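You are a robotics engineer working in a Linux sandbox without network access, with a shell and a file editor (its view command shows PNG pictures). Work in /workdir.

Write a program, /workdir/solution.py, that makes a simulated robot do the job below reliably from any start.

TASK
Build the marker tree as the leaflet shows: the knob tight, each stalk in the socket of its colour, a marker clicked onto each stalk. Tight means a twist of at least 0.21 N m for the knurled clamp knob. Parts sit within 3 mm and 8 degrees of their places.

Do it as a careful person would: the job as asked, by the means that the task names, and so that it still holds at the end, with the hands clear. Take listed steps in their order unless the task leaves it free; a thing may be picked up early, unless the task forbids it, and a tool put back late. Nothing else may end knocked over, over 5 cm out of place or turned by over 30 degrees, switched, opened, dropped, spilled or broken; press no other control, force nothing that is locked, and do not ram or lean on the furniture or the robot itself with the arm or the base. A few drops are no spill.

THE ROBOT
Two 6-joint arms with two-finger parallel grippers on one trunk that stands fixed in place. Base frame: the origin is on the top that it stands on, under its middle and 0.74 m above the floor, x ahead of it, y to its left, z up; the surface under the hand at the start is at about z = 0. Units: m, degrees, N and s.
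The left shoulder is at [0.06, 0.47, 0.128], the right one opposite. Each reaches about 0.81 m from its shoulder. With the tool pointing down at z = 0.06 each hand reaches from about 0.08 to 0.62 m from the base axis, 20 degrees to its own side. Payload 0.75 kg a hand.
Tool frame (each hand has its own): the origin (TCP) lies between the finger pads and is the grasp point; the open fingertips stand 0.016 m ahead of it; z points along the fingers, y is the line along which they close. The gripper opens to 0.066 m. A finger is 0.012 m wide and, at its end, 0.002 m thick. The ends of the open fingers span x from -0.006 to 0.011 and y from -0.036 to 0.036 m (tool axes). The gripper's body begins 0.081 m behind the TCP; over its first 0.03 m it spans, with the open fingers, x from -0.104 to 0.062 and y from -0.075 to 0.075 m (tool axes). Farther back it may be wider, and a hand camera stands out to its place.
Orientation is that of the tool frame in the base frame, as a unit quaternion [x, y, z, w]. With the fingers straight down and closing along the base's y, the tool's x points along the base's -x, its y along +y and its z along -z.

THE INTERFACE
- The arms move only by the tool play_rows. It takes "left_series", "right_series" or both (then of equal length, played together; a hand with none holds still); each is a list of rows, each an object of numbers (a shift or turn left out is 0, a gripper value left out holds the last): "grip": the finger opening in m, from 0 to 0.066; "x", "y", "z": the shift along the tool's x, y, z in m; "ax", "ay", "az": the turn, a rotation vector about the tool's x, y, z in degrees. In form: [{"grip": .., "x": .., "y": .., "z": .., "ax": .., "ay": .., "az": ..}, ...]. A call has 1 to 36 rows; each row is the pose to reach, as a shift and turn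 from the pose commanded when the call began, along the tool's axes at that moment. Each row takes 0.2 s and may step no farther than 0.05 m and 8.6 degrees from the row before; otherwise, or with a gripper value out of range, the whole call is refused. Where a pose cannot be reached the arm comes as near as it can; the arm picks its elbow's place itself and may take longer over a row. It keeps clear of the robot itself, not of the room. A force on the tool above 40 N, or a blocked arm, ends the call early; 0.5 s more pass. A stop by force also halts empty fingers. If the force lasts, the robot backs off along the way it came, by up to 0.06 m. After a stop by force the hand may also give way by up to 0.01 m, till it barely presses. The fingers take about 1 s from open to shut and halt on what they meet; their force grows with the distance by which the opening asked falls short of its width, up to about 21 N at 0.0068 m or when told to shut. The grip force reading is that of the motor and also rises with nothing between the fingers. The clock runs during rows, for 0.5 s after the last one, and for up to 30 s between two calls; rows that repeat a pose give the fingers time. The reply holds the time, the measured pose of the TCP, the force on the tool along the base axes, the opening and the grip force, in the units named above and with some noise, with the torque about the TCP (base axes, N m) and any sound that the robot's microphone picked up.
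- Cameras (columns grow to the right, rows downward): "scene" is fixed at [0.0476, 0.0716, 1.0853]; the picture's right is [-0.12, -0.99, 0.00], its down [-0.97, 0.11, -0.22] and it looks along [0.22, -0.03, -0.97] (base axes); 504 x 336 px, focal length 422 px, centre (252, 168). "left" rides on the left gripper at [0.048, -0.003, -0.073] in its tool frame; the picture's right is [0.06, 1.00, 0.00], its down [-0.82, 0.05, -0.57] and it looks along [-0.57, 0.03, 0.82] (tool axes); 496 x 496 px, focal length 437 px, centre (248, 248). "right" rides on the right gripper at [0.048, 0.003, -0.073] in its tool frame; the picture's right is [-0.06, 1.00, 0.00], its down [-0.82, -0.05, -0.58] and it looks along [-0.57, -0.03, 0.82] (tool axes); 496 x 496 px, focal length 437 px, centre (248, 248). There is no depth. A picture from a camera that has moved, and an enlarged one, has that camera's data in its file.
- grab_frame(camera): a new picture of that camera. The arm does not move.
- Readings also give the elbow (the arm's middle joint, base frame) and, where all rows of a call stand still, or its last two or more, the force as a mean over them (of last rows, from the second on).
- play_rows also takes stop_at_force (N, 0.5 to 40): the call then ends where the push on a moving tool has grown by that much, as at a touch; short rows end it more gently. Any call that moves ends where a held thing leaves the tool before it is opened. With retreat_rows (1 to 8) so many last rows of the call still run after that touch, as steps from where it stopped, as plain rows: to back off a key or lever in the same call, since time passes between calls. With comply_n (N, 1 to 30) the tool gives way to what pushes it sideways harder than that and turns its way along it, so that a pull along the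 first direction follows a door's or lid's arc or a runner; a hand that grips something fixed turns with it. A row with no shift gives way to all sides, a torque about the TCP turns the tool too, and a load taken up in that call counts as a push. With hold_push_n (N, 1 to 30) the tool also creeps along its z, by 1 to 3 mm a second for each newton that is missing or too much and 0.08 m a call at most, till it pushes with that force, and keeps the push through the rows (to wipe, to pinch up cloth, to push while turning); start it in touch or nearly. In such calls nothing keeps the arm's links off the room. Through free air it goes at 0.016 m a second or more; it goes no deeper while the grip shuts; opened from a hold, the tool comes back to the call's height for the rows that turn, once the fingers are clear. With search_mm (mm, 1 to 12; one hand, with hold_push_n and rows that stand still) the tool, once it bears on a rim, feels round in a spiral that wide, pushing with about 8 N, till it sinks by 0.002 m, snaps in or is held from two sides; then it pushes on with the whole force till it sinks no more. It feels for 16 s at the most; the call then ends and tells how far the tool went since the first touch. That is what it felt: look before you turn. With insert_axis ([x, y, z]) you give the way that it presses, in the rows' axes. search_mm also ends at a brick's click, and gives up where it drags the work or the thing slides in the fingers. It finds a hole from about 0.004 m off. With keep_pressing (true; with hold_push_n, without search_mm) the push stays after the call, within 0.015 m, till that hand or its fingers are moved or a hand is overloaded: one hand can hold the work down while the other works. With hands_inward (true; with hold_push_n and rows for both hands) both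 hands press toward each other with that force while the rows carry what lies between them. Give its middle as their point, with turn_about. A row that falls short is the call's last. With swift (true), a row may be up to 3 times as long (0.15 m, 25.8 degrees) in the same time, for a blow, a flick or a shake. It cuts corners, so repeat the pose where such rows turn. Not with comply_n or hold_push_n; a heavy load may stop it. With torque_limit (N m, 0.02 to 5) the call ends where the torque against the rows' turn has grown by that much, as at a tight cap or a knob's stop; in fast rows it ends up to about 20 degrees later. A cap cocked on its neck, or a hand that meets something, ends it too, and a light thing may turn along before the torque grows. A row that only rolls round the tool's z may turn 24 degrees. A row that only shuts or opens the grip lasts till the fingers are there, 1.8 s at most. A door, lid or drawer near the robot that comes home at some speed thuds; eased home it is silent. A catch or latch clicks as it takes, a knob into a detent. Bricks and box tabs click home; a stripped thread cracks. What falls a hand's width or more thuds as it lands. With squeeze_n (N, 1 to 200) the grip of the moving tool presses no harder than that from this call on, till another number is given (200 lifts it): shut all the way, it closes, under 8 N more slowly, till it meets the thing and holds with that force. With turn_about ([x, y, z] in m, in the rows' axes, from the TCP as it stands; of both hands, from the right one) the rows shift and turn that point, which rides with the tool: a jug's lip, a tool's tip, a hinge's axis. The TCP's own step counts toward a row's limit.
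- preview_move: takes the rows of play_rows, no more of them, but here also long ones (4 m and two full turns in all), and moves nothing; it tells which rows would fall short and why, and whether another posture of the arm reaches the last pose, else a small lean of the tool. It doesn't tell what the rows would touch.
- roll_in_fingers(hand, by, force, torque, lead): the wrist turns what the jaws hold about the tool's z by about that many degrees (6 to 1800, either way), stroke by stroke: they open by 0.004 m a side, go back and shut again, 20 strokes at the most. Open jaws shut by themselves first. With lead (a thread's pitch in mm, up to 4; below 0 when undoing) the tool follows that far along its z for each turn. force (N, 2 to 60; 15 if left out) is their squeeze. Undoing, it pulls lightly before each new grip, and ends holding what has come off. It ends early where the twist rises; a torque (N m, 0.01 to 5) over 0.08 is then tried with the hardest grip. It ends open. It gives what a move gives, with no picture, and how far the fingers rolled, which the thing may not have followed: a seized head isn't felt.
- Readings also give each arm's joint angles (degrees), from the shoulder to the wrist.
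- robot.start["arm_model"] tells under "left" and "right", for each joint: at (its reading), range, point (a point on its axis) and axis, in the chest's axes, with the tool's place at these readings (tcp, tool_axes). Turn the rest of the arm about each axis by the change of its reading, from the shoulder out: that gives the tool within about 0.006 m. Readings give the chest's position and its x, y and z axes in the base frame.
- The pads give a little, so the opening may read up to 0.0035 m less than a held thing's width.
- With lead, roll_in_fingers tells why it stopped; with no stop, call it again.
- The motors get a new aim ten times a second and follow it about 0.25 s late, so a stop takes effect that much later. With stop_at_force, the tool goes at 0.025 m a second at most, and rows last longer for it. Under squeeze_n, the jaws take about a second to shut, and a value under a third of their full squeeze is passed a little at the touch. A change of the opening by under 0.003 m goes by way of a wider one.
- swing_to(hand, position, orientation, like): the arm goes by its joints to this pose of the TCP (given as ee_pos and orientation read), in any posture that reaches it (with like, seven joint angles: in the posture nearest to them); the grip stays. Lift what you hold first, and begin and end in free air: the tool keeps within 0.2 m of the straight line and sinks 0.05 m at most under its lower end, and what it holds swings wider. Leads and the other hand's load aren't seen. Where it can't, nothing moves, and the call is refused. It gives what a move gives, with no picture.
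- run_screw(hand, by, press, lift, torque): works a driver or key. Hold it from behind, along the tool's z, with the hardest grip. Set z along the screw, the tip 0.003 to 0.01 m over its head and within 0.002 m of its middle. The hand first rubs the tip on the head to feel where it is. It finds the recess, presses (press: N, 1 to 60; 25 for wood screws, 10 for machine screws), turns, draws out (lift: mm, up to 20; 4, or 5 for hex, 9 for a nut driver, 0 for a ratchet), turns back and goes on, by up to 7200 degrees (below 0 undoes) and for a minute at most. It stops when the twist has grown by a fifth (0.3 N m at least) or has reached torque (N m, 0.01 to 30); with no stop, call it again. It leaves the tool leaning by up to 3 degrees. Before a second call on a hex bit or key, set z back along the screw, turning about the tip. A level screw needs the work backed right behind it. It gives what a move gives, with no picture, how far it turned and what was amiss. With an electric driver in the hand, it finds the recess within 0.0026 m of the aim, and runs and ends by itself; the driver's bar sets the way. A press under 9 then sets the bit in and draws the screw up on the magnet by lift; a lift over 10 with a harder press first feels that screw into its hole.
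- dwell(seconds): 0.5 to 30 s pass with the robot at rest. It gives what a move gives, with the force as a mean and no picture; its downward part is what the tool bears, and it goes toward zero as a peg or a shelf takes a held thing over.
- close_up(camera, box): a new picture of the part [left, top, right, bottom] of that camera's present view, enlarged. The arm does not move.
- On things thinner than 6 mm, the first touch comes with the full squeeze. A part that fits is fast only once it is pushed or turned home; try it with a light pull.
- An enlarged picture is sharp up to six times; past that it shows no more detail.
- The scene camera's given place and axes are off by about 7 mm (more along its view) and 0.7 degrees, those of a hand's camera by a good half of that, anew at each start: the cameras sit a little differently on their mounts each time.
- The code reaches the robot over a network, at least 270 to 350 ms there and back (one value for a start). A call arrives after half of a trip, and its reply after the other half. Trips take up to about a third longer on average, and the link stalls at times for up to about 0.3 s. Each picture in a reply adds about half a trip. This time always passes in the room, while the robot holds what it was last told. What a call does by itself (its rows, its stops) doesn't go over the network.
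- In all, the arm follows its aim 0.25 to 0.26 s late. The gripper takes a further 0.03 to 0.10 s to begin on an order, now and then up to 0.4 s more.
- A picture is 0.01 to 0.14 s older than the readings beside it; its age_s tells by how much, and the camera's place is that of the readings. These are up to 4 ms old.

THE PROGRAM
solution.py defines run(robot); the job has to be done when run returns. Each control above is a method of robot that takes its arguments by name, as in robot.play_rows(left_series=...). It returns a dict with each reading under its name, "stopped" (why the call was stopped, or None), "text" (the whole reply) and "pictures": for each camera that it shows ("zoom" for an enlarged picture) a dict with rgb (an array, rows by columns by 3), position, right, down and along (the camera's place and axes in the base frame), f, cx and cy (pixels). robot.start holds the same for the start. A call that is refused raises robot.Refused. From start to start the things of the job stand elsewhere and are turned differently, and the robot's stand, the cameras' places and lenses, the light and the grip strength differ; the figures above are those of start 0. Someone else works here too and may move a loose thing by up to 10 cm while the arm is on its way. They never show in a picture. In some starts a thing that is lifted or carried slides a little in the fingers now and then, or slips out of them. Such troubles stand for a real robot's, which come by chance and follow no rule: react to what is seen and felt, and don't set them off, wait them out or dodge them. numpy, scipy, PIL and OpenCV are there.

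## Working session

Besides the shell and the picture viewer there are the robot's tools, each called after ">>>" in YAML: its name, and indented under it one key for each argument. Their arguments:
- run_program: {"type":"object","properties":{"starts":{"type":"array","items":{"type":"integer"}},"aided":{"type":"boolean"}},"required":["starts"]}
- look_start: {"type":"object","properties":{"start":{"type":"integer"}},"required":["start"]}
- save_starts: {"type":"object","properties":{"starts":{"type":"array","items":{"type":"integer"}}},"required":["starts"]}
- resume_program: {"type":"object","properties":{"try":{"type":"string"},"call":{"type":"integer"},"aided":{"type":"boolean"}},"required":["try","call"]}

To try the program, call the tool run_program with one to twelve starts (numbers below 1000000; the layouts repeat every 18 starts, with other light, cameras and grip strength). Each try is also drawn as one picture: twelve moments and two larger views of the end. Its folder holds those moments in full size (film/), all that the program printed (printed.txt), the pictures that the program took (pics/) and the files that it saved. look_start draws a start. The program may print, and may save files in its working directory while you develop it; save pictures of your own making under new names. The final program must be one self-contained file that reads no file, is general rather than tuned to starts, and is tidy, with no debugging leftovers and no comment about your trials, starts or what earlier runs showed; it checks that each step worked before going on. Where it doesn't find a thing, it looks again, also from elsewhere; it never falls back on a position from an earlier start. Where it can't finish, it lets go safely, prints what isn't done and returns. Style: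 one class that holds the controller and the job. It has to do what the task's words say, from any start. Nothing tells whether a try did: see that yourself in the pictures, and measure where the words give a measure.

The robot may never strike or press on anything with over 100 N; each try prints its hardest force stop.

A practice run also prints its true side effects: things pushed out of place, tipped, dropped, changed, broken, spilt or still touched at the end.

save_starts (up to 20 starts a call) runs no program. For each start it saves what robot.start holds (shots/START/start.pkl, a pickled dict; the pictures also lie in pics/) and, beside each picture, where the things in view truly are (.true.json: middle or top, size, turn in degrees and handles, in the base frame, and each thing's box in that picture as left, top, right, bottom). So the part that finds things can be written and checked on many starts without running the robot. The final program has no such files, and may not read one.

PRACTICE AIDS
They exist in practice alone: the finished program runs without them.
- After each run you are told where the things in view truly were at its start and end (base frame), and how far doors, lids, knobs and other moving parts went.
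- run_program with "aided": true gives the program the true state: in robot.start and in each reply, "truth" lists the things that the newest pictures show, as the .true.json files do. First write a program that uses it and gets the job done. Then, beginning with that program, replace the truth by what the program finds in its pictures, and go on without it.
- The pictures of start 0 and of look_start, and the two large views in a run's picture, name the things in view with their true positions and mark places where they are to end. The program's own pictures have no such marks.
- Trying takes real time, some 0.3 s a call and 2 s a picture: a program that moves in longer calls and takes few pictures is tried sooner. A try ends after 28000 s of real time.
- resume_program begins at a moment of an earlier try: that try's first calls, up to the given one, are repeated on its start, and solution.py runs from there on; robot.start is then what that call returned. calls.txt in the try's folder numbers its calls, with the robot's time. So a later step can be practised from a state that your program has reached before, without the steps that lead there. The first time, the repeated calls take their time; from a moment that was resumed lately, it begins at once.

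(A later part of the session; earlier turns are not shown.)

```bash
cd /workdir && ls -la . src dev runs 2>/dev/null | head -120 && wc -l src/*.py
```

```text
.:
total 228
drwxr-xr-x 10 agent agent   4096 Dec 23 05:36 .
drwxr-xr-x 22 root  root    4096 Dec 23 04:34 ..
drwxr-xr-x  2 agent agent   4096 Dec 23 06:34 __pycache__
drwxr-xr-x  2 agent agent   4096 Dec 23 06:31 dev
drwxr-xr-x  2 agent agent   4096 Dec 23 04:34 pics
drwxr-xr-x 25 agent agent   4096 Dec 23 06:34 runs
drwxr-xr-x 20 agent agent   4096 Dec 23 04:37 shots
-rw-r--r--  1 agent agent 190947 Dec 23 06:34 solution.py
drwxr-xr-x  2 agent agent   4096 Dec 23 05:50 src
drwxr-xr-x  3 agent agent   4096 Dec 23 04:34 start0
drwxr-xr-x  2 agent agent   4096 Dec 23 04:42 v

dev:
total 1752
drwxr-xr-x  2 agent agent   4096 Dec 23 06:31 .
drwxr-xr-x 10 agent agent   4096 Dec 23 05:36 ..
-rwxr-xr-x  1 agent agent    392 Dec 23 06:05 build.sh
-rw-r--r--  1 agent agent   1371 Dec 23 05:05 c0.py
-rw-r--r--  1 agent agent   1030 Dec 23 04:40 e1.py
-rw-r--r--  1 agent agent   1359 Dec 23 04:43 e2.py
-rw-r--r--  1 agent agent   1388 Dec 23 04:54 e3.py
-rw-r--r--  1 agent agent    473 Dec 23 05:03 e4.py
-rw-r--r--  1 agent agent    227 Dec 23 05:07 e5.py
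-rw-r--r--  1 agent agent    349 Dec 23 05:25 ed.py
-rw-r--r--  1 agent agent   1149 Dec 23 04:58 f0.py
-rw-r--r--  1 agent agent   3060 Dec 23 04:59 f1.py
-rw-r--r--  1 agent agent   2280 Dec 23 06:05 fing.pkl
-rw-r--r--  1 agent agent    693 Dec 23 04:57 fr1.py
-rw-r--r--  1 agent agent   8101 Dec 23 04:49 g1.pkl
-rw-r--r--  1 agent agent 680950 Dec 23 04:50 g2.pkl
-rw-r--r--  1 agent agent 884786 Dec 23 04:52 g3.pkl
-rw-r--r--  1 agent agent   1119 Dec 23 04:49 geo1.py
-rw-r--r--  1 agent agent   4937 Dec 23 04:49 geo2.py
-rw-r--r--  1 agent agent   5902 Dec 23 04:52 geo3.py
-rw-r--r--  1 agent agent    959 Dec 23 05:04 h0.py
-rw-r--r--  1 agent agent    780 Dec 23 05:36 j1.py
-rw-r--r--  1 agent agent    964 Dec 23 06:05 j2.py
-rw-r--r--  1 agent agent    868 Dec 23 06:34 j3.py
-rw-r--r--  1 agent agent   1299 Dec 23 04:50 kin1.py
-rw-r--r--  1 agent agent   1274 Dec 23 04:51 kin2.py
-rw-r--r--  1 agent agent   1766 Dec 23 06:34 lib.py
-rw-r--r--  1 agent agent   3332 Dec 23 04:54 lib0.py
-rw-r--r--  1 agent agent    486 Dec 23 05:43 m.py
-rw-r--r--  1 agent agent   1212 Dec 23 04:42 mont.py
-rw-r--r--  1 agent agent    346 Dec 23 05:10 s0.py
-rw-r--r--  1 agent agent    326 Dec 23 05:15 s1.py
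-rw-r--r--  1 agent agent   1214 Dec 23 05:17 s2.py
-rw-r--r--  1 agent agent   1655 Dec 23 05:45 t0.py
-rw-r--r--  1 agent agent    990 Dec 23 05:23 t1.py
-rw-r--r--  1 agent agent   1556 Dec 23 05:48 t10.py
-rw-r--r--  1 agent agent   1068 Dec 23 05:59 t11.py
-rw-r--r--  1 agent agent    650 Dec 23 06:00 t12.py
-rw-r--r--  1 agent agent   3246 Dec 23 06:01 t13.py
-rw-r--r--  1 agent agent    943 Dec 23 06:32 t14.py
-rw-r--r--  1 agent agent    713 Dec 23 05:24 t2.py
-rw-r--r--  1 agent agent    901 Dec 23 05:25 t3.py
-rw-r--r--  1 agent agent    439 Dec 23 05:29 t4.py
-rw-r--r--  1 agent agent   1985 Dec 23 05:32 t5.py
-rw-r--r--  1 agent agent    657 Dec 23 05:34 t6.py
-rw-r--r--  1 agent agent    477 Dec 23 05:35 t7.py
-rw-r--r--  1 agent agent   1318 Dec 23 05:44 t8.py
-rw-r--r--  1 agent agent    841 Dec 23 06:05 t9.py
-rw-r--r--  1 agent agent   4319 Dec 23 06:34 tail.py
-rw-r--r--  1 agent agent   9596 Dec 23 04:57 vis0.py

runs:
total 100
drwxr-xr-x 25 agent agent 4096 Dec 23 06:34 .
drwxr-xr-x 10 agent agent 4096 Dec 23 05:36 ..
drwxr-xr-x  4 agent agent 4096 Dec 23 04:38 002_start13
drwxr-xr-x  4 agent agent 4096 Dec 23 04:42 003_start13
drwxr-xr-x  4 agent agent 4096 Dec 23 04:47 004_start13
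drwxr-xr-x  4 agent agent 4096 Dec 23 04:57 005_start13
drwxr-xr-x  4 agent agent 4096 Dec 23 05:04 006_start13
drwxr-xr-x  4 agent agent 4096 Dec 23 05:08 007_start12
drwxr-xr-x  4 agent agent 4096 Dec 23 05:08 007_start16
drwxr-xr-x  4 agent agent 4096 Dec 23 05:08 007_start3
drwxr-xr-x  4 agent agent 4096 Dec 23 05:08 007_start5
drwxr-xr-x  4 agent agent 4096 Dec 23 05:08 007_start7
drwxr-xr-x  4 agent agent 4096 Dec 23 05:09 007_start9
drwxr-xr-x  4 agent agent 4096 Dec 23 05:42 008_start13
drwxr-xr-x  4 agent agent 4096 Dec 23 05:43 008_start16
drwxr-xr-x  4 agent agent 4096 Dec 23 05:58 009_start0
drwxr-xr-x  4 agent agent 4096 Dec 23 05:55 009_start2
drwxr-xr-x  4 agent agent 4096 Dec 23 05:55 009_start3
drwxr-xr-x  4 agent agent 4096 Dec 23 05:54 009_start4
drwxr-xr-x  4 agent agent 4096 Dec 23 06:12 010_start2
drwxr-xr-x  4 agent agent 4096 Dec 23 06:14 011_start2
drwxr-xr-x  4 agent agent 4096 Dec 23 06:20 012_start0
drwxr-xr-x  4 agent agent 4096 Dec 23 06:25 013_start0
drwxr-xr-x  4 agent agent 4096 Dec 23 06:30 014_start0
drwxr-xr-x  4 agent agent 4096 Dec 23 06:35 015_start0

src:
total 84
drwxr-xr-x  2 agent agent  4096 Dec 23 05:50 .
drwxr-xr-x 10 agent agent  4096 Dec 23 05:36 ..
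-rw-r--r--  1 agent agent 23183 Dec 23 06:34 p1.py
-rw-r--r--  1 agent agent 19223 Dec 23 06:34 p2.py
-rw-r--r--  1 agent agent 14042 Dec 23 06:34 p3.py
-rw-r--r--  1 agent agent  3524 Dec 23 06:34 p4.py
-rw-r--r--  1 agent agent  5395 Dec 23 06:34 p5.py
-rw-r--r--  1 agent agent    48 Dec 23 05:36 p9.py
  471 src/p1.py
  354 src/p2.py
  254 src/p3.py
   65 src/p4.py
  106 src/p5.py
    3 src/p9.py
 1253 total
```

```bash
cd /workdir && cat src/p1.py
```

```text
"""Builds the marker tree: cross, washer and knob onto the foot, then the stalks and the markers.

Every part has a small model of rods, boxes and balls. The edges of these models are fitted to the
pictures, and one Kalman filter keeps the places of the parts together with the errors of the arms
and cameras. Lengths are in mm and angles in degrees; poses are 4 x 4 matrices.
"""
import copy
import itertools
from types import SimpleNamespace

import cv2
import numpy as np
from numpy.linalg import inv, norm
from scipy.spatial import ConvexHull
from scipy.spatial.transform import Rotation

X, Y, Z = np.eye(3)


# ---------------------------------------------------------------------------------------- poses

def shift(x=0.0, y=0.0, z=0.0):
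    pose = np.eye(4)
    pose[:3, 3] = x, y, z
    return pose


def turn(axis, degrees):
    x, y, z = axis
    skew = np.array([[0, -z, y], [z, 0, -x], [-y, x, 0]])
    angle = np.radians(degrees)
    pose = np.eye(4)
    pose[:3, :3] += np.sin(angle) * skew + (1 - np.cos(angle)) * skew @ skew
    return pose


def step(motion):
    """The pose for a shift and a rotation vector."""
    angle = norm(motion[3:])
    return shift(*motion[:3]) @ turn(motion[3:] / max(angle, 1e-12), angle)


def between(start, end):
    """The shift and rotation vector from one pose to another, along the axes of the first."""
    change = inv(start) @ end
    return np.r_[change[:3, 3], Rotation.from_matrix(change[:3, :3]).as_rotvec(degrees=True)]


def apart(start, end, point=(0, 0, 0)):
    """The shift of a point and the rotation vector from one pose to another, along the base's axes."""
    return np.r_[carry(end, point) - carry(start, point), start[:3, :3] @ between(start, end)[3:]]


def carry(pose, points):
    return np.asarray(points) @ pose[:3, :3].T + pose[:3, 3]


def unit(vectors):
    return vectors / (norm(vectors, axis=-1, keepdims=True) + 1e-9)


def angle_between(first, second):
    return np.degrees(np.arccos(np.clip(first @ second, -1, 1)))


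def twists(axes, points):
    """Columns of (speed at the origin, spin) for one degree about each axis through its point."""
    spins = np.radians(axes)
    return np.hstack([np.cross(points, spins), spins]).T


def point_speeds(columns, point):
    return columns[:3] + np.cross(columns[3:].T, point).T


# --------------------------------------------------------------------------------------- solids

COLOURS = {
    "table": (1, 1, 1), "paper": (1.05, 1.05, 1.05), "panel": (1.06, 1.06, 1.06),
    "black": (0.28, 0.28, 0.28), "hole": (0.16, 0.16, 0.16), "slate": (0.42, 0.43, 0.46),
    "metal": (0.75, 0.75, 0.75), "grey": (0.92, 0.93, 0.95), "wood": (0.54, 0.41, 0.34),
    "red": (0.77, 0.34, 0.33), "yellow": (1, 0.86, 0.4), "green": (0.35, 0.6, 0.41),
    "blue": (0.34, 0.47, 0.78),
}


def tones(rgb):
    """Brightness, red against green and yellow against blue, of colours relative to the table."""
    mix = np.array([[1 / 3, 0.8, 0.4], [1 / 3, -0.8, 0.4], [1 / 3, 0, -0.8]], np.float32)
    return np.sqrt(np.asarray(rgb, np.float32) + 0.02) @ mix


def wedge(corners, colour="black"):
    """A convex solid between two four-sided faces."""
    corners = np.array(corners, float)
    planes = np.unique(ConvexHull(corners).equations.round(6), axis=0)
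    return SimpleNamespace(corners=corners, planes=planes, radius=0, tone=tones(COLOURS[colour]))


def box(x0, x1, y0, y1, z0, z1, colour="black"):
    plan = ((x0, y0), (x1, y0), (x1, y1), (x0, y1))
    return wedge([(x, y, z) for z in (z0, z1) for x, y in plan], colour)


def rod(radius, z0, z1, colour, x=0, y=0):
    solid = box(x - radius, x + radius, y - radius, y + radius, z0, z1, colour)
    solid.planes = np.array([[0, 0, -1, z0], [0, 0, 1, -z1]], float)
    solid.radius, solid.centre, solid.round = radius, solid.corners.mean(0), X + Y
    return solid


def ball(radius, z, colour):
    solid = rod(radius, z - radius, z + radius, colour)
    solid.round = X + Y + Z
    return solid


def hole(radius, z, x=0, y=0):
    return rod(radius, z - 0.01, z + 0.01, "hole", x, y)


def gap(solid, points):
    """How far each point lies outside the solid, at the least."""
    gaps = (solid.planes[:, :3] @ points.T + solid.planes[:, 3:]).max(0)
    if solid.radius:
        gaps = np.maximum(gaps, norm((points - solid.centre) * solid.round, axis=1) - solid.radius)
    return gaps


def skin(solid):
    """Points spread over the surface of the solid."""
    low, high = solid.corners.min(0), solid.corners.max(0)
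    spacing = np.clip((high - low).max() / 20, 3, 14)
    grid = [np.linspace(a, b, 2 * int((b - a) / spacing / 2 + 0.5) + 1) for a, b in zip(low, high)]
    points = np.stack(np.meshgrid(*grid), -1).reshape(-1, 3)
    return points[abs(gap(solid, points)) < spacing / 2]


def pierce(solid, eye, rays):
    """How far each ray goes until it enters the solid, and the normal there."""
    slopes = rays @ solid.planes[:, :3].T + 1e-12
    crossings = -(solid.planes[:, :3] @ eye + solid.planes[:, 3]) / slopes
    entries = np.where(slopes < 0, crossings, -np.inf)
    near, far = entries.max(1), np.where(slopes > 0, crossings, np.inf).min(1)
    normals = solid.planes[entries.argmax(1), :3]
    if solid.radius:
        start, ways = (eye - solid.centre) * solid.round, rays * solid.round
        a, b = (ways ** 2).sum(1) + 1e-12, ways @ start
        root = np.sqrt(np.maximum(b * b - a * (start @ start - solid.radius ** 2), 0))
        entry = (-b - root) / a
        normals = np.where((entry > near)[:, None], unit(start + ways * entry[:, None]), normals)
        near, far = np.maximum(near, entry), np.minimum(far, (root - b) / a)
    return np.where((near > 0) & (near < far), near, np.inf), normals


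def rims(solid, eye, spacing):
    """Rows of (point, direction) along every line of the solid that may show as an edge."""
    def line(start, end):
        count = int(norm(end - start) / spacing)
        share = (np.arange(count)[:, None] + 0.5) / max(count, 1)
        return np.hstack([start + (end - start) * share, np.tile(unit(end - start), (count, 1))])

    def circle(centre, radius, first, second):
        angles = np.linspace(0, 2 * np.pi, int(6.3 * radius / spacing) + 4, endpoint=False)[:, None]
        cos, sin = np.cos(angles), np.sin(angles)
        return np.hstack([centre + radius * (first * cos + second * sin), second * cos - first * sin])

    if not solid.radius:
        pairs = [(i + k, (i + 1) % 4 + k) for k in (0, 4) for i in range(4)] + [(i, i + 4) for i in range(4)]
        return np.vstack([line(solid.corners[i], solid.corners[j]) for i, j in pairs])
    away = (eye - solid.centre) * solid.round
    cos = min(solid.radius / (norm(away) + 1e-9), 1)
    middle = solid.centre + unit(away) * solid.radius * cos
    width, across = solid.radius * np.sqrt(1 - cos ** 2), unit(np.cross(away + 1e-6 * X, Z))
    if solid.round[2]:
        return circle(middle, width, across, unit(np.cross(away, across)))
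    half = Z * np.ptp(solid.corners[:, 2]) / 2
    parts = [circle(solid.centre + half, solid.radius, X, Y)]
    if half[2] > 0.1:
        parts.append(circle(solid.centre - half, solid.radius, X, Y))
        parts += [line(foot - half, foot + half) for foot in (middle + across * width, middle - across * width)]
    return np.vstack(parts)


# ------------------------------------------------------------------------------------ the parts

SOCKETS = {"red": (85, 0), "yellow": (0, -52), "blue": (-72, 0), "green": (0, 60)}
RACK_HOLES = {"red": (26, 33), "yellow": (-26, 33), "blue": (78, 33), "green": (-78, 33)}
STALK_LENGTHS = {"red": 68.5, "yellow": 88.5, "blue": 108.5, "green": 128.5}
MARKERS = ("first marker", "second marker", "third marker", "fourth marker")
POST_TOP, BOSS_TOP, STUD_TOP = 49, 58, 76
HUB_TOP, SOCKET_TOP, WASHER_TOP, KNOB_TOP, PEG_LENGTH, BALL_CENTRE = 10, 22, 9, 16, 16, 20.3

MODELS = {
    "foot": [rod(60, 0, 16, "slate"), rod(14, 16, POST_TOP, "metal"),
             box(-6, 6, -6, 6, POST_TOP, BOSS_TOP, "metal"), rod(3.9, BOSS_TOP, STUD_TOP, "metal")],
    "cross": [box(6.3, 16, -16, 16, 0, HUB_TOP), box(-16, -6.3, -16, 16, 0, HUB_TOP),
              box(-7, 7, 6.3, 16, 0, HUB_TOP), box(-7, 7, -16, -6.3, 0, HUB_TOP),
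              box(15, 85, -8.9, 8.9, 0, HUB_TOP), box(-72, -15, -8.9, 8.9, 0, HUB_TOP),
              box(-8.9, 8.9, 15, 60, 0, HUB_TOP), box(-8.9, 8.9, -52, -15, 0, HUB_TOP)]
    + [solid for colour, (x, y) in SOCKETS.items() for solid in (
        rod(11, 0, 4, "black", x, y), rod(11, 4, SOCKET_TOP, colour, x, y),
        hole(4.3, SOCKET_TOP, x, y))],
    "washer": [rod(14, 0, WASHER_TOP, "metal"), hole(4.4, WASHER_TOP)],
    "knob": [rod(11, 0, 4, "black"), rod(14.7, 4, KNOB_TOP, "black"), hole(4.2, KNOB_TOP)],
    "rack": [box(-102, 102, -50, 50, 0, 6, "wood"), box(-102, 102, 15, 50, 6, 20, "wood")],
    "leaflet": [box(-210, 210, 0, 302, -1, 0, "paper"), rod(34, 0, 0.15, "slate", 147, 62)]
    + [box(x, x + 101, y, y + 131.5, 0, 0.1, "panel" if (i + j) % 2 else "table")
       for i, x in enumerate((-202, -101, 0, 101)) for j, y in enumerate((7, 138.5))],
    **{colour: [rod(3.8, 0, PEG_LENGTH, "metal"), rod(7.25, PEG_LENGTH, 45.5, colour),
                rod(3.5, 45.5, length - 6, "black"), rod(2.4, length - 6, length, "metal")]
       for colour, length in STALK_LENGTHS.items()},
    **{name: [rod(6.7, 0, 12, "black"), ball(12.5, BALL_CENTRE, "grey")] for name in MARKERS},
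}
SKINS = {name: np.vstack([skin(solid) for solid in solids]) for name, solids in MODELS.items()}


# ------------------------------------------------------------------------------------- the arms

SIDES = {"left": 1, "right": -1}
FULL_OPENING = 66
LOWEST, HIGHEST = np.array([[-170, -100, 6, -170, 0, -170], [170, 67, 174, 170, 122, 170]])
STIFFNESS = np.radians([43, 265, 227, 10, 37, 10.4])  # N m for each degree that a joint trails
SAG, SAG_PER_NM = np.array([0.04, 0.05, 0.3, 0, 0.12, 0]), np.array([0, 0.17, 0.03, 2.9, 0.7, 0])
FRICTION, FRICTION_PER_NM = np.array([0.28, 0.13, 0.52, 0.12, 0.16, 0.33]), np.array([0, 0.105, 0, 0, 0, 0])
ROW_UNITS = np.array([1000, 1000, 1000, 1, 1, 1])
PARKED, READY = np.array([[-30.0, -28, 105, 0, 100, 0], [35, -35, 95, 0, 105, 0]])
FIXTURES = np.vstack([skin(solid) for solid in [rod(50, 0, 95, "black")] + [
    solid for y in (470, -470) for solid in (rod(98, 0, 14, "black", 60, y), rod(62, 0, 140, "black", 60, y),
                                             box(-130, 0, y - 50, y + 50, 0, 65))]])
HAND_BODY = [box(-20, 20, -76, 76, -100, -70), box(20, 62, -14, 14, -100, -70),
             box(-70, -20, -30, 30, -140, -90), box(-128, -70, -30, 30, -140, -90),
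             box(-45, 25, -35, 35, -215, -100)]
FOREARM = [box(-25, 25, -35, 35, -200, 100)]


def fingers(opening):
    """The fingertips as the hand's camera sees them."""
    corners = ((7.65, 0, 16), (-2.35, 0, 16), (-2.35, 1.65, 16), (7.65, 1.65, 16),
               (23.4, 7.6, -62), (-30, 7.6, -62), (-30, 35.6, -62), (23.4, 35.6, -62))
    return [wedge([(x, sign * (opening / 2 + y), z) for x, y, z in corners]) for sign in (-1, 1)]


def finger_room(opening):
    """The room that the whole fingers take up."""
    sections = ((17, -3, 8, 2), (-2, -7, 11, 12), (-45, -30, 32, 27), (-70, -30, 32, 27))
    faces = [np.array([(x0, 0, z), (x1, 0, z), (x1, y, z), (x0, y, z)]) + Y * opening / 2 for z, x0, x1, y in sections]
    return [wedge(np.vstack(pair) * (1, sign, 1)) for pair in zip(faces, faces[1:]) for sign in (-1, 1)]


def camera_mount(side):
    return shift(48, -3 * SIDES[side], -73) @ turn(Z, -90 - 3.45 * SIDES[side]) @ turn(X, 35.08) @ turn(Z, 180)


def linkage(side, joints):
    """The poses of the six links and the TCP, and the twists of the joints."""
    roll = -SIDES[side] * Z
    axes = (roll, Y, Y, roll, Y, roll)
    offsets = ((60, 470 * SIDES[side], 128), (0, 0, 0), (60, 0, 300), (0, 0, 200), (0, 0, 100), (0, 0, 105))
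    poses = [np.eye(4)]
    for axis, offset, angle in zip(axes, offsets, joints):
        poses.append(poses[-1] @ shift(*offset) @ turn(axis, angle))
    links = np.array(poses[1:])
    columns = twists(np.einsum("nij,nj->ni", links[:, :3, :3], axes), links[:, :3, 3])
    return SimpleNamespace(links=links, tool=links[5] @ shift(z=95), twists=columns)


def joints_for(side, pose):
    """The joint angles for a pose of the TCP, elbow up; None beyond the arm's length."""
    sign = SIDES[side]
    x, y, z = carry(pose, (0, 0, -200)) - (60, 470 * sign, 128)
    upper, lean = np.hypot(60, 300), np.arctan2(60, 300)
    cos = (x * x + y * y + z * z - upper ** 2 - 300 ** 2) / (600 * upper)
    if abs(cos) > 1:
        return None
    bend, waist = np.arccos(cos), np.arctan2(y, x)
    shoulder = np.arctan2(np.hypot(x, y), z) - lean - np.arctan2(300 * np.sin(bend), upper + 300 * cos)
    wrist = turn(Y, -np.degrees(shoulder + bend + lean)) @ turn(Z, -np.degrees(waist)) @ pose
    return np.degrees([-sign * waist, shoulder, bend + lean, -sign * np.arctan2(wrist[1, 2], wrist[0, 2]),
                       np.arccos(np.clip(wrist[2, 2], -1, 1)), -sign * np.arctan2(wrist[2, 1], -wrist[2, 0])])


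def other_side(side):
    return "right" if side == "left" else "left"


def reach_of(side, joints):
    chain = linkage(side, joints)
    return max(norm(chain.tool[:2, 3] - chain.links[0, :2, 3]), 150)


def limb_points(chain, last):
    """Points along the arm from the shoulder to one of its links."""
    corners = [chain.links[1, :3, 3], carry(chain.links[1], 300 * Z), *chain.links[2:last + 1, :3, 3]]
    return np.vstack([np.linspace(start, end, int(norm(end - start) / 20) + 2) for start, end in zip(corners, corners[1:])])


def motions(chain, point):
    """The shift of a point and the turn of the hand for one degree of each joint."""
    return np.vstack([point_speeds(chain.twists, point), np.degrees(chain.twists[3:])])


def torques(chain, point, force):
    """The joint torques (N m) that a force (N) at a point gives."""
    return np.degrees(force @ point_speeds(chain.twists, point)) / 1000


def weight_torques(chain):
    masses = ((1, (30, 0, 150), 0.8), (2, (0, 0, 120), 0.32), (3, (0, 0, 50), 0.41),
              (4, (0, 0, 52), 0.12), (5, (0, 0, -5), 0.55))
    return sum(torques(chain, carry(chain.links[link], centre), -9.81 * mass * Z) * (np.arange(6) <= link)
               for link, centre, mass in masses)


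def pointing_down(heading, tilt=0):
    """The tool's attitude, leaning by tilt towards the heading, with its camera behind it."""
    return turn(Z, heading) @ turn(Y, 180 - tilt)


# ------------------------------------------------------------------------------------- pictures

def prepare(rgb, focal, centre, camera):
    """A picture with its colours relative to the table, and their gradients."""
    smooth = cv2.GaussianBlur(rgb.astype(np.float32), (0, 0), 0.8)
    pixels = smooth[::3, ::3].reshape(-1, 3)
    light = pixels.mean(1)
    bright = (light >= 0.62 * np.percentile(light, 98)) & (np.ptp(pixels, axis=1) < 0.3 * light + 1)
    white = np.median(pixels[bright] if bright.any() else pixels, axis=0) + 1
    tone = tones(smooth / white)
    slope = np.dstack([cv2.Sobel(tone, cv2.CV_32F, dx, 1 - dx, scale=1 / 8) for dx in (1, 0)])
    strength = norm(slope, axis=2, keepdims=True)
    grain = float(np.percentile(strength, 40))
    soft = slope / (strength + 3 * grain + 0.004)
    across, down = soft[..., :3], soft[..., 3:]
    field = np.dstack([soft, (across ** 2 - down ** 2).sum(2), 2 * (across * down).sum(2)])
    return SimpleNamespace(rgb=rgb, focal=focal, centre=np.array(centre, float), camera=camera, tone=tone,
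                           slope=slope, grain=grain, field=cv2.GaussianBlur(field, (0, 0), 1.0),
                           size=np.array(rgb.shape[1::-1]))


def given_pose(picture):
    pose = shift(*np.multiply(picture["position"], 1000))
    pose[:3, :3] = Rotation.from_matrix(np.c_[picture["right"], picture["down"], picture["along"]]).as_matrix()
    return pose


def sample(image, pixels):
    flat = (pixels.reshape(-1, 2) - 0.5).astype(np.float32)
    column, row = np.clip(flat, 0, np.array(image.shape[1::-1]) - 1.001).T
    i, j = row.astype(int), column.astype(int)
    down, right = (row - i)[:, None], (column - j)[:, None]
    values = ((image[i, j] * (1 - right) + image[i, j + 1] * right) * (1 - down)
              + (image[i + 1, j] * (1 - right) + image[i + 1, j + 1] * right) * down)
    return values.reshape(*pixels.shape[:-1], image.shape[2])


def in_picture(view, pixels, border=2):
    return ((pixels > border) & (pixels < view.size - border)).all(-1)


def project(view, eye, points):
    local = carry(inv(eye), points)
    return view.centre + view.focal * local[..., :2] / np.maximum(local[..., 2:], 1)


def sight_lines(view, eye, pixels):
    return unit(np.c_[(pixels - view.centre) / view.focal, np.ones(len(pixels))]) @ eye[:3, :3].T


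def cast(bodies, origin, rays):
    """What each ray meets first among the bodies, given as name: (pose, solids), and the table."""
    depth = np.where(rays[:, 2] < -0.02, origin[2] / np.maximum(-rays[:, 2], 0.02), 1e5)
    hits = SimpleNamespace(depth=depth, owner=np.full(len(rays), "table", object), normal=np.tile(Z, (len(rays), 1)),
                           tone=np.tile(tones(COLOURS["table"]), (len(rays), 1)))
    for name, (pose, solids) in bodies.items():
        eye, ways = carry(inv(pose), origin), rays @ pose[:3, :3]
        corners = np.vstack([solid.corners for solid in solids])
        middle = corners.mean(0)
        near = np.flatnonzero(norm(np.cross(ways, middle - eye), axis=1) < norm(corners - middle, axis=1).max())
        for solid in solids if len(near) else ():
            distance, normals = pierce(solid, eye, ways[near])
            first = distance < hits.depth[near]
            chosen = near[first]
            hits.depth[chosen], hits.normal[chosen] = distance[first], normals[first] @ pose[:3, :3].T
            hits.owner[chosen], hits.tone[chosen] = name, solid.tone
    return hits


def outline(view, eye, bodies, name):
    """The edges of a body that should show, each with its step in tone where that is certain."""
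    pose, solids = bodies[name]
    origin = eye[:3, 3]
    local = carry(inv(pose), origin)
    extent = norm(np.ptp(np.vstack([solid.corners for solid in solids]), axis=0))
    lines = np.vstack([rims(solid, local, max(2.5 * norm(local) / view.focal, extent / 130)) for solid in solids])
    lines = lines[in_picture(view, project(view, eye, carry(pose, lines[:, :3])))]
    points = carry(pose, lines[:, :3])
    pixels = project(view, eye, points)
    normals = unit(project(view, eye, carry(pose, lines[:, :3] + 0.05 * lines[:, 3:])) - pixels)[:, ::-1] * (1, -1)
    one, other = (cast(bodies, origin, sight_lines(view, eye, pixels + 0.7 * side * normals)) for side in (1, -1))
    contrast = one.tone - other.tone
    sure = norm(contrast, axis=1) > 0.15
    bounding = norm(contrast, axis=1) > 0
    crease = ((one.normal * other.normal).sum(1) < 0.8) & (one.owner == other.owner)
    keep = (((one.owner == name) | (other.owner == name)) & (bounding | crease)
            & (np.minimum(one.depth, other.depth) > norm(points - origin, axis=1) - 6))
    if name in SIDES:
        keep &= sure
    inner = [(hits, side, keep & (hits.owner == name)) for hits, side in ((one, 2.5), (other, -2.5))]
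    return SimpleNamespace(points=lines[keep, :3], pixels=pixels[keep], normals=normals[keep], sure=sure[keep],
                           bounding=bounding[keep], contrast=(unit(contrast) * sure[:, None])[keep],
                           patches=np.vstack([(pixels + side * normals)[own] for _, side, own in inner]),
                           tones=np.vstack([hits.tone[own] for hits, _, own in inner]))


def likeness(view, edges, offset=0):
    """1 if the picture has the body's colours just inside its edges, less if not."""
    miss = sample(view.tone, edges.patches + offset) - edges.tones
    return min(1, np.mean((abs(miss[:, 0]) < 0.27) & (norm(miss[:, 1:], axis=1) < 0.13)) / 0.75)


def find_edges(view, edges, pixels, reach):
    """How far the picture's edge lies from each pixel along its normal, and whether there is one."""
    offsets = np.arange(-reach - 0.5, reach + 0.6, 0.5)
    spots = pixels[:, None] + edges.normals[:, None] * offsets[:, None]
    tangents = edges.normals[:, None, ::-1] * (1, -1)
    slope = np.mean([sample(view.slope, spots + along * tangents) for along in (-2, 0, 2)], axis=0)
    right, down = edges.normals.T[:, :, None, None]
    across, along = slope[..., :3] * right + slope[..., 3:] * down, slope[..., :3] * down - slope[..., 3:] * right
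    strength = np.where(edges.sure[:, None], (across * edges.contrast[:, None]).sum(2), norm(across, axis=2))
    before, middle, after = strength[:, :-2], strength[:, 1:-1], strength[:, 2:]
    peaks = ((middle >= before) & (middle > after) & (middle > 1.2 * view.grain + 0.002)
             & (norm(along, axis=2)[:, 1:-1] < 0.6 * middle) & in_picture(view, spots[:, 1:-1]))
    merit = peaks * np.sqrt(abs(middle)) * np.exp(-(offsets[1:-1] / reach) ** 2)
    best = np.arange(len(pixels)), merit.argmax(1)
    bend = np.minimum(before[best] - 2 * middle[best] + after[best], -1e-9)
    return offsets[1:-1][best[1]] + np.clip(0.25 * (before[best] - after[best]) / bend, -0.5, 0.5), peaks.any(1)


def best_shifts(view, edges, radius, count=1):
    """The shifts within a radius, in pixels, that lay the edges best on the picture: (score, shift)."""
    chosen = np.flatnonzero(edges.bounding)
    chosen = chosen[::len(chosen) // 150 + 1]
    radius = int(radius) + 1
    right, down = edges.normals[chosen].T[:, :, None]
    unsure = ~edges.sure[chosen, None]
    kernels = np.hstack([edges.contrast[chosen] * right, edges.contrast[chosen] * down,
                         (right ** 2 - down ** 2) * unsure, 2 * right * down * unsure]).astype(np.float32)
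    scores = np.zeros((2 * radius + 1, 2 * radius + 1), np.float32)
    for (column, row), kernel in zip(edges.pixels[chosen].astype(int), kernels):
        top, left = max(row - radius, 0), max(column - radius, 0)
        window = view.field[top:row + radius + 1, left:column + radius + 1] @ kernel
        top, left = top - row + radius, left - column + radius
        scores[top:top + window.shape[0], left:left + window.shape[1]] += window
    peaks = np.argwhere(scores == cv2.dilate(scores, np.ones((7, 7), np.uint8)))
    values = scores[tuple(peaks.T)] / max(len(chosen), 1)
    return [(values[i], peaks[i, ::-1] - radius) for i in np.argsort(-values)[:count]]


def colour_spots(view, colour):
    """The middles of the patches of one of the four colours, in pixels."""
    wanted = tones(COLOURS[colour])
    chroma = view.tone[..., 1:] / view.tone[..., :1]
    strength = norm(chroma, axis=2)
    mask = (strength > 0.55 * norm(wanted[1:]) / wanted[0]) & (chroma @ unit(wanted[1:]) > 0.94 * strength)
    mask = cv2.morphologyEx(mask.astype(np.uint8), cv2.MORPH_OPEN, np.ones((3, 3), np.uint8))
    _, _, stats, middles = cv2.connectedComponentsWithStats(mask)
    largest = 1 + np.argsort(-stats[1:, cv2.CC_STAT_AREA])[:10]
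    return middles[largest[stats[largest, cv2.CC_STAT_AREA] >= 12]] + 0.5
```

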